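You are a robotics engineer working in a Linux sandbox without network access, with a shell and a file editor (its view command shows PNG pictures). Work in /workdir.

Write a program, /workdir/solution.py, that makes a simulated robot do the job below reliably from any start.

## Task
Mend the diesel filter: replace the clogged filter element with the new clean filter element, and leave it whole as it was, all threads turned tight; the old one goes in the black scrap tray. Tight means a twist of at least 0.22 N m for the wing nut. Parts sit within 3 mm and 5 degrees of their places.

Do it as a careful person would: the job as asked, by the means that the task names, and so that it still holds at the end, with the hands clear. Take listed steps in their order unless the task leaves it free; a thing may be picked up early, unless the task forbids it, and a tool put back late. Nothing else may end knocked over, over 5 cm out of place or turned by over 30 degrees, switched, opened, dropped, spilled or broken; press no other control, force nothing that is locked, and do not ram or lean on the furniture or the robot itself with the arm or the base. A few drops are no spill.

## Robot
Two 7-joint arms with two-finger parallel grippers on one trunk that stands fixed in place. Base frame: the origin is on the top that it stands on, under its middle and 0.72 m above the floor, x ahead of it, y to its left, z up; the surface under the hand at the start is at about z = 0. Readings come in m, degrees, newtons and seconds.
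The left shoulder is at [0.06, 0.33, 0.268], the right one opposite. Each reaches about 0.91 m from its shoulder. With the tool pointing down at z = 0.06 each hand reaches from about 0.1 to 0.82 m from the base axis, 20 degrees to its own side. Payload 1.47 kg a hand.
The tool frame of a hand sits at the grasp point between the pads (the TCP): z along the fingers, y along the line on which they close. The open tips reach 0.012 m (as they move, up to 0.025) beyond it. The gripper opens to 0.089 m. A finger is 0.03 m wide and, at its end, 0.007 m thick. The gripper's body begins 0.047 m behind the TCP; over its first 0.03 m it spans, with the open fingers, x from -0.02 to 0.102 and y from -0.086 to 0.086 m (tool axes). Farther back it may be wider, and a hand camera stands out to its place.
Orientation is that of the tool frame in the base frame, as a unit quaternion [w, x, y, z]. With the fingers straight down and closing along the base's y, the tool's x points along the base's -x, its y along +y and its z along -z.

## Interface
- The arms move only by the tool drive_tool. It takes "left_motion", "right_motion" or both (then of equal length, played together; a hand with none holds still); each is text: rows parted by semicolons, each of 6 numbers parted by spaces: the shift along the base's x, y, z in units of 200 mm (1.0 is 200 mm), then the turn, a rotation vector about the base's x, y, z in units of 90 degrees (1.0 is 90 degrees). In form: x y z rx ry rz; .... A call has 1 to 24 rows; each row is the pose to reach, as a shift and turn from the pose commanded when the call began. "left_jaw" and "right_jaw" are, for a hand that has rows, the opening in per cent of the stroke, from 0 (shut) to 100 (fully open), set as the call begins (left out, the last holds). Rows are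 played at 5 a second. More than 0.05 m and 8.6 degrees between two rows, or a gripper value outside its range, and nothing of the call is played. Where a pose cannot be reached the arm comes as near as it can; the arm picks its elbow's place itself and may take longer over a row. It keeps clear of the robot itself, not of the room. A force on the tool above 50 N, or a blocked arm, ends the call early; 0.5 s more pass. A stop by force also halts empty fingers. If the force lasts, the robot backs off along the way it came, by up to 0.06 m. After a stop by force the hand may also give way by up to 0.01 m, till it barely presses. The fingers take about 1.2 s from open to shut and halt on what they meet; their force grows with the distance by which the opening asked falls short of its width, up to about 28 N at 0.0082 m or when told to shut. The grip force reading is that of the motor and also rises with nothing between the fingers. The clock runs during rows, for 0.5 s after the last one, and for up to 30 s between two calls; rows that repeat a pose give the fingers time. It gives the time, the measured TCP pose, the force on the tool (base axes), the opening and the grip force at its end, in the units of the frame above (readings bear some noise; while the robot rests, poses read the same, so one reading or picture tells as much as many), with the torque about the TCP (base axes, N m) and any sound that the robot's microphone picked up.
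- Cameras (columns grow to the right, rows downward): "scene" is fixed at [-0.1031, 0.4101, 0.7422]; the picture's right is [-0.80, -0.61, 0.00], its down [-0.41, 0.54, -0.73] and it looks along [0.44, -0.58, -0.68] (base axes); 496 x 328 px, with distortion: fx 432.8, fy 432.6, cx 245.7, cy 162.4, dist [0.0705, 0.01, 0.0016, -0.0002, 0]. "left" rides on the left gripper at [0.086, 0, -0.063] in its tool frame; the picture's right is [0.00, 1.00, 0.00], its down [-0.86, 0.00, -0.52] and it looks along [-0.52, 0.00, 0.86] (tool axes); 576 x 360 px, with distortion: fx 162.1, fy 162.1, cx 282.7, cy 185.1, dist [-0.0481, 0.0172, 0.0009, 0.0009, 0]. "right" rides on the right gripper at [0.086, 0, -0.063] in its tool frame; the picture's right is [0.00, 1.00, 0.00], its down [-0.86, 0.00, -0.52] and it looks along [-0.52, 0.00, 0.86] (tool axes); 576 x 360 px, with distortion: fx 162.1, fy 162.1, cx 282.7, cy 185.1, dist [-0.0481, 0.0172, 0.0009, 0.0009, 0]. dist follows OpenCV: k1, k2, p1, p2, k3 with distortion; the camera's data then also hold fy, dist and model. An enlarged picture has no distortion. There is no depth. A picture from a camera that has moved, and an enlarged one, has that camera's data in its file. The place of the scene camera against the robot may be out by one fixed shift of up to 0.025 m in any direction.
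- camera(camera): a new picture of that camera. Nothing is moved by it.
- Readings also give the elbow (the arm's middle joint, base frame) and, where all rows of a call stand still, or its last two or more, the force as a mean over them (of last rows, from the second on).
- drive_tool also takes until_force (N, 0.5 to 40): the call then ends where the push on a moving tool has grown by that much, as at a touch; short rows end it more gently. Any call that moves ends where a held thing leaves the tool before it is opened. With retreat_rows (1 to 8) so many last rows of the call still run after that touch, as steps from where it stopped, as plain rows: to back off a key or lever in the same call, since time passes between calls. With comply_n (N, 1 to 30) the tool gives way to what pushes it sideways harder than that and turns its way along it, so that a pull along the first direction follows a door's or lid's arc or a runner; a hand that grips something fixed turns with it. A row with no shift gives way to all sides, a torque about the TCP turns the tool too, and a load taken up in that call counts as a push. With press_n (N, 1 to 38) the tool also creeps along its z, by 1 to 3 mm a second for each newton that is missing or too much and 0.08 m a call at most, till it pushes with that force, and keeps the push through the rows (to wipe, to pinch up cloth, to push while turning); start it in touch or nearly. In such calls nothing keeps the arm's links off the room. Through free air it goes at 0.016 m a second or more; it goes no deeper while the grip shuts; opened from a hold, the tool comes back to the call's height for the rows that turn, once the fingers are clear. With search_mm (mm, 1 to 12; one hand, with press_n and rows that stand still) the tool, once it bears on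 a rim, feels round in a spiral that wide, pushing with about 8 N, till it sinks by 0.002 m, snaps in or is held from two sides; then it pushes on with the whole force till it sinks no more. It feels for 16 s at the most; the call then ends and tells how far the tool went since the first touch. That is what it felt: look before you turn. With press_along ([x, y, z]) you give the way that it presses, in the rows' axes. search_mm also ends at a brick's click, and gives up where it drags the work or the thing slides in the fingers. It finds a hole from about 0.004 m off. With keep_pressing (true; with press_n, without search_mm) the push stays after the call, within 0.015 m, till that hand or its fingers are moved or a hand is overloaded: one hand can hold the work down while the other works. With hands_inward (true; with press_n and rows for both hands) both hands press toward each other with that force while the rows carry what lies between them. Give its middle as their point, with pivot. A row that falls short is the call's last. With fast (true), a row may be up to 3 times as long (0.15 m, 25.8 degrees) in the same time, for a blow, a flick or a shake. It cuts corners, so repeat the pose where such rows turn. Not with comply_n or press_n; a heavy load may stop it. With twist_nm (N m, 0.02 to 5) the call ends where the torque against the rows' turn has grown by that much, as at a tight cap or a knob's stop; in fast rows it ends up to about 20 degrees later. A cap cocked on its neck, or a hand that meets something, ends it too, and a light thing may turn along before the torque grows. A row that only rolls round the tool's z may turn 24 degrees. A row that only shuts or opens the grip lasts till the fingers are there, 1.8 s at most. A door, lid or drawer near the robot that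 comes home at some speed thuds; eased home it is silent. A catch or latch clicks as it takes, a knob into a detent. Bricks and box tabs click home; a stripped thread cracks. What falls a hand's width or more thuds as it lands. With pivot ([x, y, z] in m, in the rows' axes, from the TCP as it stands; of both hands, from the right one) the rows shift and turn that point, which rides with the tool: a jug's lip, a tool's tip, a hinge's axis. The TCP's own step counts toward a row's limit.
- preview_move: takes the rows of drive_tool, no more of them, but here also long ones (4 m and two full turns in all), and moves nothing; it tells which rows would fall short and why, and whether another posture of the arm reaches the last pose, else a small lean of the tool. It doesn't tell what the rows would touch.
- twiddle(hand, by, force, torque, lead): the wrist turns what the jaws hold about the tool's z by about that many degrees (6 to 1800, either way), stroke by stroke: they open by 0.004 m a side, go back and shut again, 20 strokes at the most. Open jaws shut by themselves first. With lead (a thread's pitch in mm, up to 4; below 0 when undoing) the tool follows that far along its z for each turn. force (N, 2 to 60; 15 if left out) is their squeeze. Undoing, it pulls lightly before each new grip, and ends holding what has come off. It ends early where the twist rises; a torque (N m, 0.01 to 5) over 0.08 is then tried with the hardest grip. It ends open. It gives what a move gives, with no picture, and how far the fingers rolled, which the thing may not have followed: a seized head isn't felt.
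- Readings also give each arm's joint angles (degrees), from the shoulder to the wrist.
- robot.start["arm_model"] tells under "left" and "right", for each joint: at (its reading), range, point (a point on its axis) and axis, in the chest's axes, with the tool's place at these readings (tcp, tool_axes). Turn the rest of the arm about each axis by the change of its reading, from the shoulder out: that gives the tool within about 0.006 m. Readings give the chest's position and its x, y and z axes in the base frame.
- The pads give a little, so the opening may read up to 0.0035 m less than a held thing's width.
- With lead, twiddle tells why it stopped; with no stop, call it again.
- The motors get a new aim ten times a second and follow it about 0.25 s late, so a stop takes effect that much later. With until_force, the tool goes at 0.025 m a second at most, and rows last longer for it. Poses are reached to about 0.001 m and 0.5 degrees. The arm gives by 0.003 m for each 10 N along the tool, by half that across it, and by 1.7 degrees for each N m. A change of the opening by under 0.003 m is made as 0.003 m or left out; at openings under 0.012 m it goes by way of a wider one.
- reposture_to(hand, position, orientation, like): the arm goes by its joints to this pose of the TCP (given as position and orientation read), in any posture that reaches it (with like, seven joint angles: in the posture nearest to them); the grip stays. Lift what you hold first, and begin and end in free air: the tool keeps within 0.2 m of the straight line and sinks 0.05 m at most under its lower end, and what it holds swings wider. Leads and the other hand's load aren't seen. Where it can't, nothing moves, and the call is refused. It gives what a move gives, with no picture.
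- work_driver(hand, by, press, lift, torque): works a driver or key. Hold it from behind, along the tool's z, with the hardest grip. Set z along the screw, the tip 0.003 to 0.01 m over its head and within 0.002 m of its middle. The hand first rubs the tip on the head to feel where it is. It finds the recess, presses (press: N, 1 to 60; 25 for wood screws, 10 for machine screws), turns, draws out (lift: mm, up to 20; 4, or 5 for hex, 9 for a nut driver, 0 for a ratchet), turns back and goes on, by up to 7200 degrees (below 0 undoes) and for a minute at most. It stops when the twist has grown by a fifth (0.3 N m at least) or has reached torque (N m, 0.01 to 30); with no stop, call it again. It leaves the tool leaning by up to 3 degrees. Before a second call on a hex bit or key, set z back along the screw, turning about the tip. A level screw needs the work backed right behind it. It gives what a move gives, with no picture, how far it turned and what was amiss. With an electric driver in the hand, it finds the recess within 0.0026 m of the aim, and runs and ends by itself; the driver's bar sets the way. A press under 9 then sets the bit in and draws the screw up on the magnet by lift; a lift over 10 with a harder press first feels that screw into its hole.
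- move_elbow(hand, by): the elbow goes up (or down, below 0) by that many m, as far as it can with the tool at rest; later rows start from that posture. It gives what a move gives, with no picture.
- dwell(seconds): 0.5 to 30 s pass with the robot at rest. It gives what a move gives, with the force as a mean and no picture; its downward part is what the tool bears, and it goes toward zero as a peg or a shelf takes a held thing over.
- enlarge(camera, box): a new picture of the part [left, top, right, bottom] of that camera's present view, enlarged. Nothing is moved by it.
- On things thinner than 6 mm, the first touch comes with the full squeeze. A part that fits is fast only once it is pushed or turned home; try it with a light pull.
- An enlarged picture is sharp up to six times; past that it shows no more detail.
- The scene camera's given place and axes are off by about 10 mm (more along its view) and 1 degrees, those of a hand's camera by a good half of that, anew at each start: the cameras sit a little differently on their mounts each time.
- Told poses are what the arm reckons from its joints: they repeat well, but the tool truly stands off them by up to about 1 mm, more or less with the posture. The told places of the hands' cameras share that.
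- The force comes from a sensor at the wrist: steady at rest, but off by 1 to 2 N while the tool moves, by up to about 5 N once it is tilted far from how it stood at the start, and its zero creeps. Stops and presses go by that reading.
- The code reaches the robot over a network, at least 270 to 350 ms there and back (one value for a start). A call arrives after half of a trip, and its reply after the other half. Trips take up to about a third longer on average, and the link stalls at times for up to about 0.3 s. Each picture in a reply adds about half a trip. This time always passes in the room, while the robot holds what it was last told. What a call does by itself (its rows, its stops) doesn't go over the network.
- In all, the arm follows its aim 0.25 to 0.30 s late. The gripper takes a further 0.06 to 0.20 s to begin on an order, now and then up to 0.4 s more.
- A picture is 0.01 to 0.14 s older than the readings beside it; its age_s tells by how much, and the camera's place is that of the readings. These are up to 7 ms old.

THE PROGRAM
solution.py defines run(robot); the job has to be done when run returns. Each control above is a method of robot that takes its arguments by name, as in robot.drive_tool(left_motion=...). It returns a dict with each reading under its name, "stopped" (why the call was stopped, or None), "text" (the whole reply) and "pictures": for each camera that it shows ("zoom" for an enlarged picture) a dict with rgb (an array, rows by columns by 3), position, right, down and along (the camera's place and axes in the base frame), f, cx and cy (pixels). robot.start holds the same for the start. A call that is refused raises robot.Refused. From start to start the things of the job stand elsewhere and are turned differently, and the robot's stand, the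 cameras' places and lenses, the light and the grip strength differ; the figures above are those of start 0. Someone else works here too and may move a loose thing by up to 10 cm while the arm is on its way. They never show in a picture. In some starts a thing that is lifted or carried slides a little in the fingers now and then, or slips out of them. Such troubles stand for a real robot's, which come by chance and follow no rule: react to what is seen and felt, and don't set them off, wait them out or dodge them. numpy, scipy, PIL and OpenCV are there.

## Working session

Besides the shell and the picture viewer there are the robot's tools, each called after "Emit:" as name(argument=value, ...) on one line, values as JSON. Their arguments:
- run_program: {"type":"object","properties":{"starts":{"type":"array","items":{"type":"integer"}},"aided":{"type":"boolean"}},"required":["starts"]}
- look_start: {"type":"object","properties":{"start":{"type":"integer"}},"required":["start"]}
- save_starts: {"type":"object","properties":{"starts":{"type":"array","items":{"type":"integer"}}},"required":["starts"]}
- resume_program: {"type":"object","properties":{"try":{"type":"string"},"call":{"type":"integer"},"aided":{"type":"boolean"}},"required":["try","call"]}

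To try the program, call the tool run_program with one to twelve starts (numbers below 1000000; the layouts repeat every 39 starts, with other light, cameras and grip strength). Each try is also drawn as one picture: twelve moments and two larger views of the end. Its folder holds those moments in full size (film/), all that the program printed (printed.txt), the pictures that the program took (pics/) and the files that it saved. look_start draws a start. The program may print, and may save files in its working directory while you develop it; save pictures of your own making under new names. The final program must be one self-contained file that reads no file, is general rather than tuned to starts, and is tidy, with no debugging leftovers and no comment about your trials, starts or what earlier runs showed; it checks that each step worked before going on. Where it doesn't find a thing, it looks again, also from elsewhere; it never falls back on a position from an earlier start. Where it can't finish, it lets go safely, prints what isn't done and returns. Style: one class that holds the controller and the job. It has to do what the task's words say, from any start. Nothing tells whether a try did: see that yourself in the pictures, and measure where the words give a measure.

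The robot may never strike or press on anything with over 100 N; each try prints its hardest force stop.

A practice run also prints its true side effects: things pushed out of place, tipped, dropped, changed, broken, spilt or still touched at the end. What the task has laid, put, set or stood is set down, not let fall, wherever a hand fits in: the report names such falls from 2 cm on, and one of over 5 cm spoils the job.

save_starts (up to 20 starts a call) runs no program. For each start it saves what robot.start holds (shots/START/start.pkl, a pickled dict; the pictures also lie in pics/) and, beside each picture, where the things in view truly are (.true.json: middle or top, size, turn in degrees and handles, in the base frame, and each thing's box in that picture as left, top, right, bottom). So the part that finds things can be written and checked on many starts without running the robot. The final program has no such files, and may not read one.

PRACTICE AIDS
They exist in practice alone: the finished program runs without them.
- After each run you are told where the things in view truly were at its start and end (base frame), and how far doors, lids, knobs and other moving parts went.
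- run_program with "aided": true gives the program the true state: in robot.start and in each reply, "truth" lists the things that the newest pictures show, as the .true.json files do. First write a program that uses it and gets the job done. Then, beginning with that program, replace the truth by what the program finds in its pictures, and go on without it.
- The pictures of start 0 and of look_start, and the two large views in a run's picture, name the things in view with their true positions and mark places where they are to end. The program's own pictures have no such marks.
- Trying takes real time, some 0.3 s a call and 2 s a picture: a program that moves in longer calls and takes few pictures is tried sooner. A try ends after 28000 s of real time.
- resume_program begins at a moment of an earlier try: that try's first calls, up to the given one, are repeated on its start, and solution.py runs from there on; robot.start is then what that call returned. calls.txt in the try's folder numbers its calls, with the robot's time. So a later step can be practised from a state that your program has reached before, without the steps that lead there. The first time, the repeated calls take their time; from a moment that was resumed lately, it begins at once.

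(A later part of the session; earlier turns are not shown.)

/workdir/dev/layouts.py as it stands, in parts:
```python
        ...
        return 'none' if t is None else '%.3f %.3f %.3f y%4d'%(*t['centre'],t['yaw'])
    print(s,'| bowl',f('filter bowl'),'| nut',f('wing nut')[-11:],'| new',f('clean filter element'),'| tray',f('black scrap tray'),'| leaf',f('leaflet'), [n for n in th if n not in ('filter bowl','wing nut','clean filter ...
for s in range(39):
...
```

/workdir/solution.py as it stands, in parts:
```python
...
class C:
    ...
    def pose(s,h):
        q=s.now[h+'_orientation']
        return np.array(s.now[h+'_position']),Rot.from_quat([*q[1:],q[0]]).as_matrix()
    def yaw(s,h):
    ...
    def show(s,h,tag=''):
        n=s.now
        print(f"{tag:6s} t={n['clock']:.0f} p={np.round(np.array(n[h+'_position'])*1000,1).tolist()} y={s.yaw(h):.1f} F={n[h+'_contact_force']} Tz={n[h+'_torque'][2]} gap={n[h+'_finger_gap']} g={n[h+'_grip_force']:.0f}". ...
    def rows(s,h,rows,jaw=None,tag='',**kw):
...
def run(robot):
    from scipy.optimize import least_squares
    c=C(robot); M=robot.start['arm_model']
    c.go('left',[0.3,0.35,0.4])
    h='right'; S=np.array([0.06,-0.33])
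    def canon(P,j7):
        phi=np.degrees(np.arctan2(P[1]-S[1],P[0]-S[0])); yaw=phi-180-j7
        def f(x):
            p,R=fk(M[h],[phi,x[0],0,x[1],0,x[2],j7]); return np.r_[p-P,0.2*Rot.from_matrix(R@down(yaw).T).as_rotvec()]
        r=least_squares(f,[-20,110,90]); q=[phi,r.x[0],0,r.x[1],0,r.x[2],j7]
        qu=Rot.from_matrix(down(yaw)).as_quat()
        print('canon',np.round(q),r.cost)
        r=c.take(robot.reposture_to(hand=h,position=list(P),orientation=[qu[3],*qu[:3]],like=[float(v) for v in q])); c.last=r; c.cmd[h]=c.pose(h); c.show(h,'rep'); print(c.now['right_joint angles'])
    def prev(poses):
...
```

View /workdir/dev/m.png

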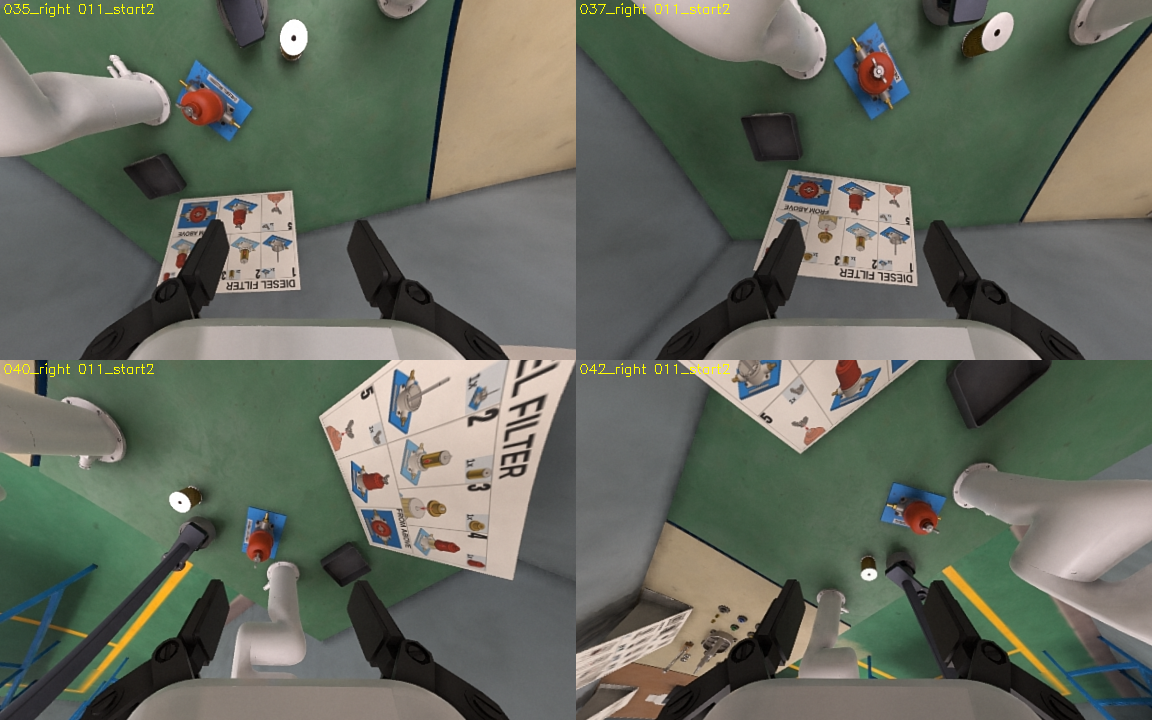

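```bash
cd /workdir; cat > dev/aided.py <<'E'
import builtins, pickle, traceback
import numpy as np, cv2
from scipy.spatial.transform import Rotation as Rot
np.set_printoptions(precision=4, suppress=True, linewidth=200)
_log=open('log.txt','w')
def print(*a): builtins.print(*a,file=_log,flush=True)
SH={'right':np.array([0.06,-0.33]),'left':np.array([0.06,0.33])}
def down(yaw): return Rot.from_euler('z',yaw,degrees=True).as_matrix()@np.diag([-1.,1,-1])
def wrap(a): return (a+180)%360-180
PARTS={'nut':('wing nut',0.135,0.027,0.018,0.023),'lid':('filter lid',0.046,0.0995,0.030,0.089),'cup':('brass clamp cup',0.097,0.031,0.024,0.016),
 'old':('clogged filter element',0.022,0.0855,0.053,0.075),'new':('clean filter element',0.022,0.0855,0.054,0.075)}
class Lost(Exception): pass
class J:
    def __init__(s,robot):
        s.r=robot; s.now=dict(robot.start); s.truth={}; s.held=None; s.db=[]; s.seen=set(); s.take(robot.start); s.spots={}
    def take(s,r):
        s.now.update(r)
        for t in r.get('truth') or []:
            o=s.truth.get(t['name'])
            if o and 'centre' in t and np.linalg.norm(np.subtract(o['centre'],t['centre'])[:2])>0.004 and t['name'] not in s.seen: print('  !!MOVED',s.now['clock'],t['name'],o['centre'],o['yaw'],t['centre'],t['yaw'],t['tilt'])
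            s.truth[t['name']]=t
        for k,v in r.items():
            if k in('text','pictures','truth','clock','stopped','arm_model') or k.startswith(('chest','stopped')) or 'times;' in k or 'allow a turn' in k: continue
            if k.split('_',1)[-1] in('position','orientation','contact_force','torque','finger_gap','grip_force','joint angles','elbow','mean force'): continue
            print('  KEY',s.now['clock'],k,v)
        return r
    def pose(s,h='right'):
        q=s.now[h+'_orientation']; return np.array(s.now[h+'_position']),Rot.from_quat([*q[1:],q[0]]).as_matrix()
    def yaw(s,h='right'):
        R=s.pose(h)[1]; return np.degrees(np.arctan2(-R[1,0],-R[0,0]))
    def show(s,tag,h='right'):
        n=s.now
        print(f"{tag:8s} t={n['clock']:.0f} p={np.round(np.array(n[h+'_position'])*1000,1).tolist()} y={s.yaw(h):.1f} F={n[h+'_contact_force']} Tz={n[h+'_torque'][2]} gap={n[h+'_finger_gap']} j={np.round(n[h+'_joint angles'])[[2,6]]}".replace(', ',' '), (n['stopped'] or '')[:110])
    def play(s,rows,jaw=None,h='right',**kw):
        a={h+'_motion':'; '.join(' '.join('%.5f'%v for v in np.r_[r[:3]/0.2,r[3:]/90]) for r in rows)}
        if jaw is not None: a[h+'_jaw']=float(np.clip(jaw/0.0888*100,0,100))
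        r=s.take(s.r.drive_tool(**a,**kw))
        if r['stopped'] and not('as much' in r['stopped'] or 'amount asked' in r['stopped']): print('  STOP',r['clock'],r['stopped'])
        if s.held and jaw is None and s.now['right_finger_gap']<PARTS[s.held][3]-0.006 or (s.held and r['stopped'] and ('left the' in r['stopped'] or 'lost' in r['stopped'] or 'slip' in r['stopped'])): s.show('LOST'); raise Lost()
        return r['stopped']
    def follow(s,way,h='right',**kw):
        for i in range(0,len(way),20):
            p,R=s.pose(h)
            rows=[np.r_[P-p,Rot.from_matrix(Q@R.T).as_rotvec(degrees=True)] for P,Q in way[i:i+20]]
            st=s.play(rows+rows[-1:],h=h,**kw)
            if st: return st
    def polar(s,P,h='right'):
        d=P[:2]-SH[h]; return np.hypot(*d),np.degrees(np.arctan2(d[1],d[0]))
    def travel(s,P,yaw,h='right',**kw):
        P=np.array(P); p=s.pose(h)[0]; r0,a0=s.polar(p,h); r1,a1=s.polar(P,h)
        j=s.now[h+'_joint angles'][6]*(1 if h=='right' else -1)
        w0=j+wrap(a0-180-s.yaw(h)-j); w1=wrap(a1-180-yaw)
        n=int(max(np.linalg.norm([r1-r0,np.radians(a1-a0)*max(r0,r1),P[2]-p[2]])/0.035,abs(a1-w1-a0+w0)/7.5))+1
        way=[]
        for t in np.arange(1,n+1)/n:
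            r,a,z,w=(1-t)*np.array([r0,a0,p[2],w0])+t*np.array([r1,a1,P[2],w1])
            way.append((np.r_[SH[h]+r*np.array([np.cos(np.radians(a)),np.sin(np.radians(a))]),z],down(a-180-w)))
        s.follow(way,h,**kw)
        if np.linalg.norm(s.pose(h)[0]-P)>0.004: s.show('SHORT',h); print(P,yaw,s.now[h+'_joint angles'])
    def line(s,P,step=0.03,**kw):
        p,R=s.pose(); n=int(np.linalg.norm(P-p)/step)+1; Q=down(s.yaw())
        st=s.follow([(p+(P-p)*(i+1)/n,Q) for i in range(n)],**kw)
        if not st and np.linalg.norm(s.pose()[0]-P)>0.004: s.show('SHORT'); print(P,s.now['right_joint angles'])
        return st
    def at(s,xy,z,**kw): return s.line(np.r_[xy[:2],z],**kw)
    def settle(s,xy,z):
        for k in range(3):
            if np.linalg.norm(s.pose()[0]-np.r_[xy[:2],z])<0.00025: break
            s.at(xy,z)
    def jaw(s,g): s.play([np.zeros(6)]*2,g)
    def keep(s,tag,r,pic):
        s.take({'truth':r.get('truth')})
        d={k:v for k,v in pic.items() if k!='rgb'}; d.update(tag=tag,img=cv2.imencode('.png',pic['rgb'])[1],pose=s.pose(),gap=s.now['right_finger_gap'],truth=dict(s.truth),held=s.held,t=s.now['clock']); s.db.append(d)
    def pic(s,tag,cam='right'):
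        r=s.r.camera(camera=cam); s.keep(tag,r,r['pictures'][cam])
    def zoom(s,tag,P,k):
        p,R=s.pose(); v=R.T@(np.array(P)-p)-[0.086,0,-0.063]; z=v@[-0.517,0,0.856]
        u=282.7+162.1*v[1]/z; w=185+162.1*(v@[-0.856,0,-0.517])/z; W,H=576/k,360/k
        l=np.clip(u-W/2,0,576-W); t=np.clip(w-H/2,0,360-H)
        r=s.r.enlarge(camera='right',box=[int(b) for b in (l,t,l+W,t+H)]); s.keep(tag,r,r['pictures']['zoom'])
    def T(s,n): return np.array(s.truth[n]['centre'])
    def wyaw(s,P,w): return s.polar(np.array(P))[1]-180-w
    def obstacles(s,skip=None):
        o=[(0,0,0.06,0.12),(-0.03,0,0.04,0.25),(0.06,0.33,0.075,0.35),(0.06,-0.33,0.075,0.35)]
        b=s.T('filter bowl'); t=s.T('black scrap tray')
        if skip!='bowl': o+=[(*b[:2],0.1,0.04),(*b[:2],0.04,0.16)]
        if skip!='tray': o+=[(*t[:2],0.095,0.04)]
        l=s.truth['leaflet']; a=np.radians(l['yaw']); u=np.array([np.cos(a),np.sin(a)]); n=np.array([-u[1],u[0]])
        for k in np.linspace(-0.2,0.2,15):
            for d,hh in((-0.08,0.08),(-0.05,0.17),(-0.01,0.27),(0.06,0.2)): o.append((*(l['centre'][:2]+k*u+d*n),0.02,hh))
        for k,v in s.spots.items():
            if k!=skip: o.append((*v[:2],0.038 if k=='lid' else 0.027,PARTS[k][4]))
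        return np.array(o)
    def best_yaw(s,P,skip,prefer=None):
        o=s.obstacles(skip); best=None
        sp=np.array([(0,y,z,r) for y,z,r in((.04,0.005,.018),(.05,-.03,.02),(.065,-.06,.022),(-.04,0.005,.018),(-.05,-.03,.02),(-.065,-.06,.022),(0,-.1,.045),(0,-.2,.05))]+[(.086,0,-.065,.022),(.06,0,-.11,.015)])
        for w in range(-140,141,10):
            y=s.wyaw(P,w); c=P+sp[:,:3]@down(y).T
            d=np.hypot(np.maximum(np.linalg.norm(c[:,None,:2]-o[None,:,:2],axis=2)-o[:,2],0),np.maximum(c[:,None,2]-o[:,3],0))-sp[:,3:]
            sc=min(d.min(),0.035)-abs(w)*3e-5
            if best is None or sc>best[0]: best=(sc,y)
        return best[1]
    def spot(s,k):
        o=s.obstacles(); g=np.array([(x,y) for x in np.arange(0.13,0.5,0.01) for y in np.arange(-0.45,0.3,0.01)])
        d=(np.linalg.norm(g[:,None]-o[None,:,:2],axis=2)-o[:,2]-np.where(o[:,3]>0.06,0.04,0)).min(1)
        r=np.linalg.norm(g-SH['right'],axis=1)
        sc=np.minimum(d,0.06)-0.1*np.linalg.norm(g-s.T('filter bowl')[:2],axis=1)-((r<0.23)|(r>0.56))
        return g[sc.argmax()]
    def rise(s,z):
        p=s.pose()[0]; r,a=s.polar(p)
        if r>0.63:
            s.at(p,max(p[2],0.13)); s.travel(np.r_[SH['right']+(p[:2]-SH['right'])*0.62/r,z],s.yaw())
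        elif p[2]<z: s.at(p,z)
    def inhand(s,k,tag):
        p,R=s.pose(); _,seat,gz,wd,H=PARTS[k]
        s.zoom(tag+':'+k,p+[0,0,-gz+H*0.7],{'nut':4,'cup':4}.get(k,2.2))
        t=s.truth[PARTS[k][0]]; off=R.T@(np.array(t['centre'])-p)
        print('   inhand',tag,k,np.round((off-[0,0,gz-H/2])*1000,1),t['tilt'],s.now['right_finger_gap']); return np.array(t['centre'])-p
    def stud(s,tag,k=3):
        b=s.T('filter bowl'); s.zoom('stud:'+tag,[b[0],b[1],0.11],k); return s.T('filter bowl')[:2]
    def park(s,k,P=None,floor=0):
        _,seat,gz,wd,H=PARTS[k]; s.seen.add(PARTS[k][0])
        s.inhand(k,'lifted')
        skip='tray' if P is not None else None
        if P is None: P=s.spot(k)
        y=s.best_yaw(np.r_[P,gz+floor],skip)
        s.travel(np.r_[P,0.172+gz],y); s.pic('over:'+k)
        if skip: P=s.T('black scrap tray')[:2]
        s.at(P,floor+gz+0.05); s.inhand(k,'down'); s.at(P,floor+gz+0.015); s.at(P,floor+gz-0.006,step=0.002,until_force=2.5); s.show('set '+k)
        s.held=None; s.jaw(wd+0.02); s.spots[k]=P; s.at(P,gz+floor+0.05); s.zoom('table:'+k,np.r_[P,floor+H*0.6],3); s.seen.discard(PARTS[k][0]); s.rise(0.21)
    def off_stud(s,k):
        _,seat,gz,wd,H=PARTS[k]
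        for i in range(3):
            b=s.T('filter bowl')[:2]; s.travel(np.r_[b,0.21],s.wyaw(b,0),jaw=wd+0.02)
            if np.linalg.norm(s.stud(k)-b)<0.003: break
        s.at(b,seat+gz+0.03); s.at(b,seat+gz,step=0.004,until_force=3); s.settle(b,seat+gz); s.jaw(0); s.held=k; s.seen.add(PARTS[k][0]); s.show('grip '+k); s.inhand(k,'grip')
        s.at(b,seat+gz+0.01,step=0.004); s.at(b,0.172+gz,step=0.015)
    def pick(s,k):
        n,seat,gz,wd,H=PARTS[k]
        for i in range(5):
            P=s.T(n)[:2]; s.spots[k]=P; y=s.best_yaw(np.r_[P,gz],k); r,a=s.polar(P)
            Q=SH['right']+(P-SH['right'])*min(1,0.64/r)
            s.travel(np.r_[Q,0.21],y,jaw=wd+0.025); s.pic('find:'+k)
            if np.linalg.norm(s.T(n)[:2]-P)>0.004: continue
            s.at(P,H+0.05); s.zoom('table:'+k,np.r_[P,H*0.6],3); s.pic('near:'+k)
            if np.linalg.norm(s.T(n)[:2]-P)>0.004: s.rise(0.21); continue
            s.at(P,gz,step=0.004,until_force=3); s.settle(P,gz); s.zoom('between:'+k,np.r_[P,H*0.6],3)
            if np.linalg.norm(s.T(n)[:2]-P)<0.004: break
            s.rise(0.21)
        s.jaw(0); s.held=k; s.seen.add(n); s.show('grip '+k); del s.spots[k]; s.inhand(k,'grip'); s.rise(0.172+gz)
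    def on_stud(s,k,w=0):
        n,seat,gz,wd,H=PARTS[k]
        if k=='nut': seat=0.1425
        for i in range(3):
            b=s.T('filter bowl')[:2]; y=s.wyaw(b,w); s.travel(np.r_[b-down(y)[:2,0]*0.045,0.172+gz],y)
            if np.linalg.norm(s.stud('put'+k)-b)<0.003: break
        off=s.inhand(k,'put'); b0=b-off[:2]; b=b0
        s.at(b,0.172+gz); s.at(b,0.157+gz); s.settle(b,0.156+gz)
        for i in range(20):
            z=s.pose()[0][2]
            st=s.at(b,0.146+gz,step=0.001,until_force=2) if z>0.148+gz else None
            if not st: st=s.at(b,seat+gz-0.004,step=0.003,until_force=3)
            z=s.pose()[0][2]
            if z<seat+gz+0.002: break
            s.show('blocked'); b=b0+0.001*(1+i//6)*np.array([np.cos(i*2.1+i//3),np.sin(i*2.1+i//3)]); s.at(s.pose()[0],z+0.003); s.settle(b,z+0.003)
        s.show('on '+k); s.inhand(k,'on')
        if k!='nut': s.held=None; s.jaw(wd+0.02); s.at(b,0.21); s.stud('after'+k); s.seen.discard(n)
    def stroke(s,ang,dz,jaw,wait,n=8,tail=(),**kw):
        return s.play([np.zeros(6)]*wait+[np.r_[0,0,dz,0,0,ang]*(i+1)/n for i in range(n)]+[np.r_[0,0,dz+t,0,0,ang] for t in tail],jaw,**kw)
    def job(s):
        s.travel(np.r_[s.pose('left')[0][:2],0.42],s.yaw('left'),'left'); s.travel([0.2,0.57,0.44],-120,'left')
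        s.at(s.pose()[0],0.42)
        for P in ([0.33,-0.33,0.42],[0.28,0.08,0.42],[0.3,-0.12,0.42]): s.travel(P,180); s.pic('survey')
        s.pic('scene','scene'); s.spots['new']=s.T('clean filter element')[:2]
        for dx,dy,z,w in((0,0,0.3,0),(0.03,0.07,0.22,0),(0,0,0.2,90),(0,0,0.2,0),(0.03,-0.05,0.2,-45),(0,0,0.2,-90)):
            b=s.T('filter bowl')[:2]; y=s.wyaw(b,w); s.travel(np.r_[b-down(y)[:2,:2]@[dx,dy],z],y); s.stud('cal',2.6)
        b=s.T('filter bowl')[:2]; w=(s.polar(b)[1]-180-s.truth['wing nut']['yaw'])%180
        if w>135: w-=180
        s.travel(np.r_[b,0.2],s.wyaw(b,w),jaw=0.058); b=s.stud('nut'); s.at(b,0.162,step=0.004,until_force=3); s.settle(b,0.162)
        s.stroke(w+90,0,0,4,n=12); s.seen.add('wing nut'); z=0.1622
        for k in range(16):
            s.stroke(-180,0,0.058,3); s.settle(b,z); z+=0.000625
            s.stroke(180,0.000625,0,4,tail=[0.0015]*3); f=s.now['right_mean force']
            if k%4==0: s.show('un%d'%k)
            if f[2]>-1.2 and k>8: break
        s.show('free%d'%k); s.held='nut'; s.at(b,0.2,step=0.004,until_force=5); s.park('nut')
        s.off_stud('lid'); s.park('lid'); s.off_stud('cup'); s.park('cup'); s.off_stud('old'); s.park('old',s.T('black scrap tray')[:2],0.004)
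        for k in('new','cup','lid'): s.pick(k); s.on_stud(k)
        n=s.truth['wing nut']['yaw']; s.best_yaw=lambda P,k:min((n,n+180),key=lambda y:abs(wrap(s.polar(P)[1]-180-y)))
        s.pick('nut'); s.on_stud('nut',-90); s.held=None; z=s.pose()[0][2]; b=s.T('filter bowl')[:2]
        for k in range(16):
            if s.stroke(-180,-0.000625,0,4,n=12,twist_nm=0.25) and k>9: break
            z-=0.000625; s.stroke(180,0,0.058,3); s.settle(b,z)
        s.show('snug%d'%k)
        for k in range(20):
            t=[]
            for i in range(5): s.take(s.r.dwell(seconds=0.5)); t.append(s.now['right_torque'][2])
            print('  torque',round(s.yaw(),1),t,round(np.mean(t),2))
            if np.mean(t)>0.4: break
            s.stroke(-4,0,None,0,n=2)
        s.jaw(0.058); s.at(b,0.21); s.stud('end'); s.at(b,0.3); print('DONE')
def run(robot):
    j=J(robot)
    try: j.job()
    except Lost:
        j.take(robot.dwell(seconds=2)); j.pic('lost'); j.held=None; j.rise(0.3); j.pic('lost'); j.pic('lost','scene')
        for t in j.truth.values(): print('   ',t['name'],t.get('centre'),t['yaw'],t.get('tilt'))
    except Exception: print(traceback.format_exc())
    pickle.dump(j.db,open('db.pkl','wb'))
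E
cp dev/aided.py solution.py
```

```text
(no output)
```

Emit:
run_program(starts=[14,2], aided=true)

```text
start 14: the program ran to its end; ended at 290 s after 142 calls; force stops 0; side effects: ff cup is still touched; picture: runs/012_start14/film.png
truly, at the start (base frame, m): filter bowl middle [0.277, 0.112, 0.076], turned -146.0 degrees; clean filter element middle [0.187, 0.334, 0.038], turned -49.0 degrees; filter lid middle [0.277, 0.112, 0.091], turned -146.0 degrees; wing nut middle [0.277, 0.112, 0.147], turned -146.0 degrees; scrap top [0.124, -0.154, 0.004], turned -71.0 degrees; leaflet middle [0.551, -0.018, 0.133], turned -77.0 degrees
truly, at the end (base frame, m): filter bowl middle [0.277, 0.112, 0.076], turned -146.0 degrees; clean filter element middle [0.187, 0.334, 0.038], turned -49.0 degrees; brass clamp cup middle [0.202, 0.149, 0.179], turned -100.0 degrees; filter lid middle [0.161, 0.0, 0.045], turned -143.0 degrees; wing nut middle [0.33, -0.04, 0.012], turned 106.0 degrees; clogged filter element middle [0.277, 0.112, 0.06], turned -146.0 degrees; scrap top [0.124, -0.154, 0.004], turned -71.0 degrees; black scrap tray middle [0.124, -0.154, 0.02], turned -71.0 degrees; leaflet middle [0.551, -0.018, 0.133], turned -77.0 degrees

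start 2: the program ran to its end; ended at 718 s after 390 calls; force stops 0; side effects: none; picture: runs/012_start2/film.png
truly, at the start (base frame, m): filter bowl middle [0.135, -0.161, 0.076], turned -150.0 degrees; clean filter element middle [0.088, 0.077, 0.038], turned -137.0 degrees; filter lid middle [0.135, -0.161, 0.091], turned -150.0 degrees; wing nut middle [0.135, -0.161, 0.147], turned -150.0 degrees; scrap top [0.258, -0.456, 0.004], turned -94.0 degrees; black scrap tray middle [0.258, -0.456, 0.02], turned -94.0 degrees; leaflet middle [0.512, -0.275, 0.133], turned -104.0 degrees
truly, at the end (base frame, m): filter bowl middle [0.135, -0.161, 0.076], turned -150.0 degrees; clean filter element middle [0.135, -0.162, 0.06], turned -127.0 degrees; filter lid middle [0.135, -0.161, 0.091], turned -151.0 degrees; wing nut middle [0.135, -0.161, 0.147], turned -48.0 degrees; clogged filter element middle [0.258, -0.457, 0.042], turned 111.0 degrees; scrap top [0.258, -0.456, 0.004], turned -94.0 degrees; black scrap tray middle [0.258, -0.456, 0.02], turned -94.0 degrees; leaflet middle [0.512, -0.275, 0.133], turned -104.0 degrees
```

```bash
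cd /workdir; for d in $(ls -d runs/* | tail -2); do echo $d; grep -E 'MOVED|KEY|STOP|LOST|SHORT|blocked|free|snug|torque|DONE|Error|line|^un|^on' $d/log.txt | cut -c1-150; done
```

```text
runs/012_start14
un0      t=68 p=[277.3 111.8 163.2] y=-26.2 F=[0.8 0.6 -2.7] Tz=0.03 gap=0.0168 j=[ 54. -80.] 
un4      t=119 p=[277.5 111.2 165.6] y=-26.2 F=[0.6 -2.2 -4.2] Tz=0.04 gap=0.0168 j=[ 54. -80.] 
un8      t=168 p=[277.4 111.4 167.3] y=-26.1 F=[3.4 2.0 -2.3] Tz=-0.05 gap=0.0168 j=[ 53. -81.] 
free11   t=206 p=[277.0 111.9 171.2] y=-26.2 F=[0.5 0.2 -0.5] Tz=-0.02 gap=0.0168 j=[ 53. -81.] 
  KEY 283.9 right hand out of reach, approached as far as the arm can row 8 (row 8: the arm would meet the other arm; short by 0.007 m and 4.0 degrees
SHORT    t=284 p=[202.0 148.5 203.0] y=-64.3 F=[0.3 -0.2 -0.9] Tz=-0.01 gap=0.0227 j=[ 73. -26.] 
  KEY 285.5 right hand out of reach, approached as far as the arm can row 1 (row 1: the arm would meet the other arm; short by 0.029 m and 0.0 degrees
SHORT    t=286 p=[202.3 148.2 202.8] y=-64.4 F=[0.3 -0.2 -1.1] Tz=-0.01 gap=0.0227 j=[ 73. -26.] 
  KEY 287.1 right hand out of reach, approached as far as the arm can row 1 (row 1: the arm would meet the other arm; short by 0.029 m and 0.0 degrees
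SHORT    t=287 p=[202.3 148.2 202.8] y=-64.4 F=[0.3 -0.2 -1.0] Tz=-0.01 gap=0.0227 j=[ 73. -26.] 
  KEY 288.3 right hand out of reach, approached as far as the arm can row 2 (row 2: the arm would meet the other arm; short by 0.003 m and 0.0 degrees
  KEY 289.4 right hand out of reach, approached as far as the arm can row 1 (row 1: the arm would meet the other arm; short by 0.041 m and 0.0 degrees
  File "solution.py", line 204, in run
  File "solution.py", line 187, in job
  File "solution.py", line 129, in park
  File "solution.py", line 65, in at
    def at(s,xy,z,**kw): return s.line(np.r_[xy[:2],z],**kw)
  File "solution.py", line 62, in line
  File "solution.py", line 45, in follow
  File "solution.py", line 37, in play
runs/012_start2
un0      t=74 p=[135.0 -160.8 163.1] y=-24.2 F=[3.7 2.9 -2.6] Tz=0.01 gap=0.0167 j=[  5. -94.] 
un4      t=123 p=[135.3 -161.0 165.3] y=-23.5 F=[3.9 4.5 -4.2] Tz=-0.01 gap=0.0167 j=[  3. -93.] 
un8      t=171 p=[135.4 -160.9 167.3] y=-23.9 F=[4.3 4.8 -5.2] Tz=-0.02 gap=0.0167 j=[  3. -93.] 
free11   t=208 p=[135.2 -160.9 170.5] y=-23.7 F=[-3.6 3.4 -0.5] Tz=0.01 gap=0.0167 j=[  2. -92.] 
on new   t=369 p=[135.3 -160.9 108.2] y=-113.6 F=[-0.2 -0.1 0.6] Tz=0.02 gap=0.0524 j=[12. -9.] stopped in row 4 (right hand): the force on the tool c
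on cup   t=411 p=[134.3 -160.8 129.1] y=-114.0 F=[-0.1 0.1 0.4] Tz=0.02 gap=0.0228 j=[11. -8.] stopped in row 18 (right hand): the force on the tool c
on lid   t=454 p=[134.8 -160.7 145.2] y=-114.3 F=[0.1 -0.4 -2.3] Tz=0.01 gap=0.0283 j=[ 13. -10.] stopped in row 16 (right hand): the force on the too
blocked  t=486 p=[134.8 -160.3 174.7] y=-24.1 F=[0.2 -0.5 -0.1] Tz=0.02 gap=0.0181 j=[ -2. -88.] stopped in row 11 (right hand): the force on the tool
blocked  t=492 p=[135.9 -160.8 177.7] y=-24.1 F=[-0.6 -0.1 0.0] Tz=0.01 gap=0.0181 j=[ -2. -88.] stopped in row 3 (right hand): the force on the tool 
blocked  t=499 p=[134.0 -159.9 178.2] y=-24.1 F=[0.8 -0.7 0.2] Tz=0.01 gap=0.0181 j=[ -1. -88.] stopped in row 6 (right hand): the force on the tool c
blocked  t=506 p=[134.8 -161.4 177.0] y=-24.1 F=[0.6 0.8 -0.8] Tz=0.01 gap=0.0181 j=[ -2. -88.] stopped in row 7 (right hand): the force on the tool c
blocked  t=513 p=[135.4 -160.1 177.7] y=-24.1 F=[0.2 -0.6 0.2] Tz=0.01 gap=0.0181 j=[ -2. -88.] stopped in row 5 (right hand): the force on the tool c
blocked  t=520 p=[134.0 -160.6 177.9] y=-24.1 F=[0.7 -0.2 0.3] Tz=0.02 gap=0.0181 j=[ -1. -88.] stopped in row 6 (right hand): the force on the tool c
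on nut   t=528 p=[135.5 -161.0 169.8] y=-24.1 F=[-0.1 -0.2 0.3] Tz=0.02 gap=0.0181 j=[ -2. -88.] stopped in row 3 (right hand): the force on the tool 
snug12   t=676 p=[134.7 -160.7 161.9] y=-56.1 F=[0.2 -0.3 0.1] Tz=-0.31 gap=0.0173 j=[  4. -62.] stopped in row 7 (right hand): the torque grew by the
  torque -55.5 [-0.18, -0.16, -0.13, -0.14, -0.11] -0.14
  torque -59.3 [0.17, 0.16, 0.1, 0.15, 0.15] 0.15
  torque -62.9 [0.23, 0.34, 0.23, 0.2, 0.24] 0.25
  torque -67.0 [0.3, 0.32, 0.3, 0.22, 0.38] 0.3
  torque -71.0 [0.63, 0.4, 0.43, 0.34, 0.39] 0.44
DONE
```

```bash
cd /workdir; python3 - <<'E'
s=open('dev/aided.py').read()
s=s.replace("s.travel([0.2,0.57,0.44],-120,'left')","s.travel([0.06,0.63,0.44],-90+np.clip(-s.now['left_joint angles'][6],-130,130)*-1,'left'); s.travel([-0.27,0.56,0.44],-35-np.clip(-s.now['left_joint angles'][6],-130,130),'left'); print(s.now['left_joint angles'])")
s=s.replace("s.travel(P,180); s.pic('survey')","s.travel(P,180); s.pic('survey'); print(s.now['right_joint angles'])\n        s.take(s.r.move_elbow(hand='right',by=0.1)); print('elbow',s.now['right_joint angles'])")
s=s.replace("s.stroke(-180,0,0.058,3); s.settle(b,z); z+=0.000625\n            s.stroke(180,0.000625,0,4,tail=[0.0015]*3)","s.stroke(-180,0,0.056,1); s.settle(b,z,0.0005); z+=0.000625\n            s.stroke(180,0.000625,0,1,tail=[0.0015]*3 if k>8 else [0]*2)")
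s=s.replace("def settle(s,xy,z):","def settle(s,xy,z,tol=0.00025):").replace("<0.00025: break","<tol: break")
s=s.replace("b=s.T('filter bowl')[:2]\n        for k in range(16):\n            if s.stroke(-180,-0.000625","b=s.T('filter bowl')[:2]; print('DONE'); return\n        for k in range(16):\n            if s.stroke(-180,-0.000625")
s=s.replace("print(P,yaw,s.now[h+'_joint angles'])","print(P,yaw,s.now[h+'_joint angles'])\n        if h=='right' and abs(s.now['right_joint angles'][4])>12 and s.now['clock']>30: print('  posture',s.now['right_joint angles'])")
s=s.replace("for i in range(20):\n            z=s.pose()","for i in range(8):\n            z=s.pose()")
s=s.replace("except Exception: print(traceback.format_exc())","except Exception: print(traceback.format_exc()[-300:])")
open('dev/aided.py','w').write(s)
E
cp dev/aided.py solution.py
```

```text
(no output)
```

Emit:
run_program(starts=[14,1,3,4,5,13,7,32,9,30], aided=true)

```text
start 14: the program ran to its end; ended at 195 s after 86 calls; force stops 0; side effects: none; picture: runs/013_start14/film.png
truly, at the start (base frame, m): filter bowl middle [0.277, 0.112, 0.076], turned -146.0 degrees; clean filter element middle [0.187, 0.334, 0.038], turned -49.0 degrees; filter lid middle [0.277, 0.112, 0.091], turned -146.0 degrees; wing nut middle [0.277, 0.112, 0.147], turned -146.0 degrees; scrap top [0.124, -0.154, 0.004], turned -71.0 degrees; leaflet middle [0.551, -0.018, 0.133], turned -77.0 degrees
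truly, at the end (base frame, m): filter bowl middle [0.277, 0.112, 0.076], turned -146.0 degrees; clean filter element middle [0.187, 0.334, 0.038], turned -49.0 degrees; filter lid middle [0.277, 0.112, 0.091], turned -146.0 degrees; wing nut middle [0.267, -0.007, 0.009], turned -119.0 degrees; scrap top [0.124, -0.154, 0.004], turned -71.0 degrees; leaflet middle [0.551, -0.018, 0.133], turned -77.0 degrees; black scrap tray middle [0.124, -0.154, 0.02], turned -71.0 degrees

start 1: the program ran to its end; ended at 469 s after 260 calls; force stops 2, the hardest at 68 N; side effects: ff nut is still touched; picture: runs/013_start1/film.png
truly, at the start (base frame, m): filter bowl middle [0.332, -0.25, 0.076], turned -54.0 degrees; clean filter element middle [0.052, -0.139, 0.038], turned 26.0 degrees; filter lid middle [0.332, -0.25, 0.091], turned -54.0 degrees; wing nut middle [0.332, -0.25, 0.147], turned -54.0 degrees; scrap top [0.483, -0.424, 0.004], turned -29.0 degrees; black scrap tray middle [0.483, -0.424, 0.02], turned -29.0 degrees; leaflet middle [0.511, -0.021, 0.133], turned -29.0 degrees
truly, at the end (base frame, m): filter bowl middle [0.332, -0.25, 0.076], turned -54.0 degrees; clean filter element middle [0.332, -0.25, 0.06], turned -20.0 degrees; filter lid middle [0.332, -0.25, 0.091], turned -55.0 degrees; wing nut middle [0.332, -0.25, 0.154], turned 107.0 degrees; clogged filter element middle [0.482, -0.425, 0.042], turned -82.0 degrees; scrap top [0.483, -0.424, 0.004], turned -29.0 degrees; black scrap tray middle [0.483, -0.424, 0.02], turned -29.0 degrees; leaflet middle [0.511, -0.021, 0.133], turned -29.0 degrees

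start 3: the program ran to its end; ended at 510 s after 299 calls; force stops 0; side effects: ff nut is still touched; picture: runs/013_start3/film.png
truly, at the start (base frame, m): filter bowl middle [0.196, -0.031, 0.076], turned -140.0 degrees; clean filter element middle [0.286, 0.177, 0.038], turned -66.0 degrees; filter lid middle [0.196, -0.031, 0.091], turned -140.0 degrees; wing nut middle [0.196, -0.031, 0.147], turned -140.0 degrees; scrap top [0.249, -0.294, 0.004], turned -85.0 degrees; black scrap tray middle [0.249, -0.294, 0.02], turned -85.0 degrees; leaflet middle [0.623, -0.004, 0.133], turned -75.0 degrees
truly, at the end (base frame, m): filter bowl middle [0.196, -0.031, 0.076], turned -140.0 degrees; clean filter element middle [0.196, -0.031, 0.06], turned -68.0 degrees; filter lid middle [0.196, -0.031, 0.091], turned -142.0 degrees; wing nut middle [0.194, -0.032, 0.166], turned -25.0 degrees; clogged filter element middle [0.248, -0.294, 0.042], turned 165.0 degrees; scrap top [0.249, -0.294, 0.004], turned -85.0 degrees; black scrap tray middle [0.249, -0.294, 0.02], turned -85.0 degrees; leaflet middle [0.623, -0.004, 0.133], turned -75.0 degrees

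start 4: the program ran to its end; ended at 448 s after 249 calls; force stops 0; side effects: ff nut is still touched; picture: runs/013_start4/film.png
truly, at the start (base frame, m): filter bowl middle [0.162, 0.014, 0.076], turned -106.0 degrees; clean filter element middle [0.347, 0.088, 0.038], turned -55.0 degrees; filter lid middle [0.162, 0.014, 0.091], turned -106.0 degrees; wing nut middle [0.162, 0.014, 0.147], turned -106.0 degrees; scrap top [0.369, -0.241, 0.004], turned -99.0 degrees; black scrap tray middle [0.369, -0.241, 0.02], turned -99.0 degrees; leaflet middle [0.63, 0.038, 0.133], turned -106.0 degrees
truly, at the end (base frame, m): filter bowl middle [0.162, 0.014, 0.076], turned -106.0 degrees; clean filter element middle [0.163, 0.015, 0.06], turned -37.0 degrees; filter lid middle [0.161, 0.014, 0.091], turned -106.0 degrees; wing nut middle [0.162, 0.014, 0.154], turned 164.0 degrees; clogged filter element middle [0.369, -0.241, 0.042], turned -164.0 degrees; scrap top [0.369, -0.241, 0.004], turned -99.0 degrees; black scrap tray middle [0.369, -0.241, 0.02], turned -99.0 degrees

start 5: the program ran to its end; ended at 471 s after 270 calls; force stops 0; side effects: ff nut is still touched; picture: runs/013_start5/film.png
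truly, at the start (base frame, m): filter bowl middle [0.196, -0.139, 0.076], turned -92.0 degrees; clean filter element middle [0.215, 0.03, 0.038], turned -29.0 degrees; filter lid middle [0.196, -0.139, 0.091], turned -92.0 degrees; wing nut middle [0.196, -0.139, 0.147], turned -92.0 degrees; scrap top [0.319, -0.341, 0.004], turned -60.0 degrees; leaflet middle [0.586, -0.134, 0.133], turned -76.0 degrees; black scrap tray middle [0.319, -0.341, 0.02], turned -60.0 degrees
truly, at the end (base frame, m): filter bowl middle [0.196, -0.139, 0.076], turned -92.0 degrees; clean filter element middle [0.197, -0.139, 0.06], turned -41.0 degrees; filter lid middle [0.196, -0.139, 0.091], turned -89.0 degrees; wing nut middle [0.196, -0.139, 0.154], turned -35.0 degrees; clogged filter element middle [0.319, -0.341, 0.042], turned -149.0 degrees; scrap top [0.319, -0.341, 0.004], turned -60.0 degrees; black scrap tray middle [0.319, -0.341, 0.02], turned -60.0 degrees; leaflet middle [0.586, -0.134, 0.133], turned -76.0 degrees

start 13: the program ran to its end; ended at 175 s after 84 calls; force stops 2, the hardest at 62 N; side effects: none; picture: runs/013_start13/film.png
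truly, at the start (base frame, m): filter bowl middle [0.229, -0.253, 0.076], turned -61.0 degrees; clean filter element middle [0.347, -0.135, 0.038], turned -58.0 degrees; filter lid middle [0.229, -0.253, 0.091], turned -61.0 degrees; wing nut middle [0.229, -0.253, 0.147], turned -61.0 degrees; scrap top [0.467, -0.313, 0.004], turned -54.0 degrees; leaflet middle [0.532, -0.014, 0.133], turned -25.0 degrees; black scrap tray middle [0.467, -0.313, 0.02], turned -54.0 degrees
truly, at the end (base frame, m): filter bowl middle [0.181, -0.102, 0.076], turned -83.0 degrees; clean filter element middle [0.347, -0.135, 0.038], turned -58.0 degrees; filter lid middle [0.181, -0.102, 0.091], turned -84.0 degrees; wing nut middle [0.181, -0.102, 0.153], turned 90.0 degrees; scrap top [0.467, -0.313, 0.004], turned -54.0 degrees; leaflet middle [0.532, -0.014, 0.133], turned -25.0 degrees; black scrap tray middle [0.467, -0.313, 0.02], turned -54.0 degrees

start 7: the program ran to its end; ended at 491 s after 266 calls; force stops 0; side effects: ff nut is still touched; picture: runs/013_start7/film.png
truly, at the start (base frame, m): filter bowl middle [0.236, -0.167, 0.076], turned -5.0 degrees; clean filter element middle [0.196, 0.006, 0.038], turned 75.0 degrees; filter lid middle [0.236, -0.167, 0.091], turned -5.0 degrees; wing nut middle [0.236, -0.167, 0.147], turned -5.0 degrees; scrap top [0.325, -0.495, 0.004], turned -119.0 degrees; leaflet middle [0.583, -0.311, 0.133], turned -106.0 degrees; black scrap tray middle [0.325, -0.495, 0.02], turned -119.0 degrees
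truly, at the end (base frame, m): filter bowl middle [0.236, -0.167, 0.076], turned -5.0 degrees; filter lid middle [0.236, -0.167, 0.091], turned -4.0 degrees; wing nut middle [0.236, -0.167, 0.154], turned 146.0 degrees; clogged filter element middle [0.325, -0.495, 0.042], turned -77.0 degrees; scrap top [0.325, -0.495, 0.004], turned -119.0 degrees; black scrap tray middle [0.325, -0.495, 0.02], turned -119.0 degrees; leaflet middle [0.583, -0.311, 0.133], turned -106.0 degrees

start 32: the program ran to its end; ended at 467 s after 267 calls; force stops 0; side effects: ff nut is still touched; picture: runs/013_start32/film.png
truly, at the start (base frame, m): filter bowl middle [0.196, 0.085, 0.076], turned -117.0 degrees; clean filter element middle [0.29, 0.338, 0.038], turned -174.0 degrees; filter lid middle [0.196, 0.085, 0.091], turned -117.0 degrees; wing nut middle [0.196, 0.085, 0.147], turned -117.0 degrees; scrap top [0.123, -0.145, 0.004], turned -54.0 degrees; leaflet middle [0.59, -0.094, 0.133], turned -99.0 degrees
truly, at the end (base frame, m): filter bowl middle [0.196, 0.085, 0.076], turned -117.0 degrees; clean filter element middle [0.196, 0.085, 0.06], turned -177.0 degrees; filter lid middle [0.196, 0.085, 0.091], turned -115.0 degrees; wing nut middle [0.196, 0.085, 0.154], turned -18.0 degrees; clogged filter element middle [0.122, -0.145, 0.042], turned -122.0 degrees; scrap top [0.123, -0.145, 0.004], turned -54.0 degrees; black scrap tray middle [0.123, -0.145, 0.02], turned -54.0 degrees; leaflet middle [0.59, -0.094, 0.133], turned -99.0 degrees

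start 9: the program ran to its end; ended at 305 s after 157 calls; force stops 0; side effects: ff clogged was dropped, not set down; pressed on wall w with the arm or base; picture: runs/013_start9/film.png
truly, at the start (base frame, m): filter bowl middle [0.177, 0.005, 0.076], turned -70.0 degrees; clean filter element middle [0.095, 0.185, 0.038], turned -51.0 degrees; filter lid middle [0.177, 0.005, 0.091], turned -70.0 degrees; wing nut middle [0.177, 0.005, 0.147], turned -70.0 degrees; scrap top [0.091, -0.192, 0.004], turned -90.0 degrees; leaflet middle [0.486, 0.144, 0.133], turned -80.0 degrees
truly, at the end (base frame, m): filter bowl middle [0.177, 0.005, 0.076], turned -70.0 degrees; clean filter element middle [0.095, 0.185, 0.038], turned -51.0 degrees; brass clamp cup middle [0.291, 0.11, 0.008], turned 49.0 degrees; filter lid middle [0.291, -0.11, 0.045], turned -90.0 degrees; wing nut middle [0.221, 0.16, 0.012], turned -150.0 degrees; clogged filter element middle [0.074, -0.048, 0.027], turned 175.0 degrees; scrap top [0.091, -0.192, 0.004], turned -90.0 degrees; black scrap tray middle [0.091, -0.192, 0.02], turned -90.0 degrees; leaflet middle [0.486, 0.144, 0.133], turned -80.0 degrees

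start 30: the program ran to its end; ended at 258 s after 132 calls; force stops 0; side effects: ff cup is still touched; picture: runs/013_start30/film.png
truly, at the start (base frame, m): filter bowl middle [0.206, 0.011, 0.076], turned -63.0 degrees; clean filter element middle [0.045, 0.125, 0.038], turned -1.0 degrees; filter lid middle [0.206, 0.011, 0.091], turned -63.0 degrees; wing nut middle [0.206, 0.011, 0.147], turned -63.0 degrees; scrap top [0.254, -0.271, 0.004], turned -99.0 degrees; leaflet middle [0.513, -0.068, 0.133], turned -75.0 degrees; black scrap tray middle [0.254, -0.271, 0.02], turned -99.0 degrees
truly, at the end (base frame, m): filter bowl middle [0.206, 0.011, 0.076], turned -63.0 degrees; clean filter element middle [0.045, 0.125, 0.038], turned -1.0 degrees; brass clamp cup middle [0.16, 0.163, 0.179], turned -142.0 degrees; filter lid middle [0.3, -0.12, 0.045], turned -89.0 degrees; wing nut middle [0.231, 0.17, 0.012], turned -130.0 degrees; clogged filter element middle [0.206, 0.011, 0.06], turned -63.0 degrees; scrap top [0.254, -0.271, 0.004], turned -99.0 degrees; leaflet middle [0.513, -0.068, 0.133], turned -75.0 degrees
```

```bash
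cd /workdir; for d in $(ls -d runs/013*); do echo $d; grep -E 'MOVED|KEY|STOP|LOST|SHORT|free|DONE|Error|Refused' $d/log.txt | cut -c1-170 | head -8; echo blocked $(grep -c blocked $d/log.txt) posture $(grep -c posture $d/log.txt); done
```

```text
runs/013_start1
  KEY 4.7 stops so far 1, the hardest at 58 N
  STOP 4.7 stopped in row 14 (left hand): the force on the tool passed its limit at 58 N (the readings are from after the stop); the commanded pose is now the measured on
SHORT    t=5 p=[460.7 248.3 424.3] y=44.6 F=[-0.9 0.4 0.1] Tz=-0.01 gap=0.0888 j=[ -15. -118.] stopped in row 14 (left hand): the force on the tool passed its limit at 58
  KEY 6.0 stops so far 2, the hardest at 68 N
  STOP 6.0 stopped in row 3 (left hand): the force on the tool passed its limit at 68 N (the readings are from after the stop); the commanded pose is now the measured one
SHORT    t=6 p=[459.3 246.2 425.2] y=44.5 F=[0.0 -0.2 0.7] Tz=0.01 gap=0.0888 j=[ -14. -119.] stopped in row 3 (left hand): the force on the tool passed its limit at 68 N
  KEY 7.7 stops so far 2, the hardest at 68 N
  KEY 12.7 stops so far 2, the hardest at 68 N
blocked 0 posture 7
runs/013_start13
  KEY 4.2 stops so far 1, the hardest at 62 N
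  STOP 4.2 stopped in row 9 (left hand): the force on the tool passed its limit at 62 N (the readings are from after the stop); the commanded pose is now the measured one
SHORT    t=4 p=[515.1 194.7 421.8] y=23.0 F=[0.3 -0.9 -0.3] Tz=-0.03 gap=0.0888 j=[   3. -137.] stopped in row 9 (left hand): the force on the tool passed its limit at 62
  KEY 5.5 stops so far 2, the hardest at 62 N
  STOP 5.5 stopped in row 3 (left hand): the force on the tool passed its limit at 62 N (the readings are from after the stop); the commanded pose is now the measured one
SHORT    t=6 p=[511.1 188.6 425.0] y=22.7 F=[0.0 -1.6 -0.4] Tz=-0.02 gap=0.0888 j=[   2. -139.] stopped in row 3 (left hand): the force on the tool passed its limit at 62
  KEY 7.2 stops so far 2, the hardest at 62 N
  KEY 12.2 stops so far 2, the hardest at 62 N
blocked 0 posture 4
runs/013_start14
  KEY 27.1 right hand out of reach, approached as far as the arm can row 1
free11   t=175 p=[276.8 111.6 171.3] y=-26.4 F=[0.3 0.1 -0.4] Tz=0.0 gap=0.0168 j=[ 32. -85.] 
  KEY 188.4 heard thud
  STOP 188.4 stopped in row 4 (right hand): the held thing left the tool; the commanded pose is now the measured one
LOST     t=188 p=[329.8 -40.2 114.4] y=127.0 F=[0.4 0.5 -0.1] Tz=0.0 gap=0.0 j=[26. 98.] stopped in row 4 (right hand): the held thing left the tool; the commanded pose i
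blocked 0 posture 0
runs/013_start3
  KEY 29.9 right hand out of reach, approached as far as the arm can row 1
free11   t=179 p=[196.0 -30.7 171.1] y=-24.6 F=[0.2 -0.5 -0.1] Tz=0.0 gap=0.0168 j=[  8. -93.] 
  KEY 249.8 right hand out of reach, approached as far as the arm can row 5 (row 5: the arm would meet the other arm; short by 0.027 m and 5.0 degrees)
SHORT    t=250 p=[152.9 96.6 202.9] y=-85.5 F=[0.1 -0.5 -0.7] Tz=0.0 gap=0.0237 j=[ 25. -19.] 
  KEY 262.0 right hand out of reach, approached as far as the arm can row 3 (row 3: the arm would meet the other arm; short by 0.004 m and 0.0 degrees)
SHORT    t=262 p=[139.7 119.8 154.1] y=-85.5 F=[0.2 -0.2 0.6] Tz=-0.01 gap=0.044 j=[ 28. -13.] 
  KEY 347.2 right hand out of reach, approached as far as the arm can row 5 (row 5: the arm would meet the other arm; short by 0.028 m and 6.0 degrees)
SHORT    t=347 p=[152.9 96.1 209.7] y=-85.5 F=[0.3 -0.6 0.8] Tz=0.0 gap=0.0489 j=[ 26. -19.] 
blocked 8 posture 4
runs/013_start30
  KEY 29.7 right hand out of reach, approached as far as the arm can row 1
free10   t=180 p=[205.6 11.3 169.8] y=-23.3 F=[0.2 0.6 0.0] Tz=0.01 gap=0.0169 j=[ 15. -94.] 
  KEY 252.3 right hand out of reach, approached as far as the arm can row 12 (row 12: the arm would meet the other arm; short by 0.019 m and 9.0 degrees)
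SHORT    t=252 p=[158.8 163.3 202.4] y=168.6 F=[-0.3 0.3 -0.7] Tz=0.0 gap=0.0241 j=[33. 94.] 
  KEY 253.8 right hand out of reach, approached as far as the arm can row 1 (row 1: the arm would meet the other arm; short by 0.025 m and 0.0 degrees)
SHORT    t=254 p=[158.3 163.4 202.6] y=168.6 F=[-0.2 0.3 -0.8] Tz=0.0 gap=0.0241 j=[33. 94.] 
  KEY 255.3 right hand out of reach, approached as far as the arm can row 1 (row 1: the arm would meet the other arm; short by 0.026 m and 0.0 degrees)
SHORT    t=255 p=[158.3 163.4 202.7] y=168.6 F=[-0.5 0.3 -0.6] Tz=0.01 gap=0.0241 j=[33. 94.] 
blocked 0 posture 3
runs/013_start32
  KEY 26.0 right hand out of reach, approached as far as the arm can row 1
free11   t=170 p=[196.1 85.0 171.7] y=-18.6 F=[0.2 0.1 -0.2] Tz=0.01 gap=0.0169 j=[ 33. -91.] 
DONE
blocked 2 posture 4
runs/013_start4
  KEY 29.6 right hand out of reach, approached as far as the arm can row 1
free11   t=166 p=[161.9 13.7 171.3] y=-16.6 F=[-0.4 -0.6 -0.2] Tz=-0.01 gap=0.0167 j=[ 15. -95.] 
DONE
blocked 0 posture 11
runs/013_start5
  KEY 31.0 right hand out of reach, approached as far as the arm can row 1
free11   t=175 p=[196.1 -138.9 170.5] y=-34.9 F=[2.6 -2.4 -0.4] Tz=0.02 gap=0.0168 j=[ -2. -89.] 
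DONE
blocked 3 posture 3
runs/013_start7
  KEY 32.9 right hand out of reach, approached as far as the arm can row 1
free11   t=191 p=[235.7 -167.3 171.9] y=-46.9 F=[-0.1 0.2 -0.1] Tz=0.0 gap=0.0168 j=[ -9. -84.] 
DONE
blocked 0 posture 3
runs/013_start9
  KEY 30.1 right hand out of reach, approached as far as the arm can row 1
free11   t=178 p=[177.4 5.3 170.4] y=-19.3 F=[-0.3 -0.3 -0.1] Tz=0.0 gap=0.0168 j=[ -5. -88.] 
  KEY 286.8 the right forearm leant on something, up to 184 N 
  KEY 286.8 hardest press of base, trunk or arm so far 155 N
  KEY 286.8 stops so far 1
  STOP 286.8 stopped in row 7 (right hand): the arm was blocked (forearm on something outside); the commanded pose is now the measured one
SHORT    t=287 p=[116.2 -108.0 257.1] y=-104.4 F=[0.6 0.3 -1.2] Tz=0.01 gap=0.0525 j=[ 2. -2.] stopped in row 7 (right hand): the arm was blocked (forearm on something ou
  KEY 288.9 the right forearm leant on something, up to 105 N 
blocked 7 posture 0
```

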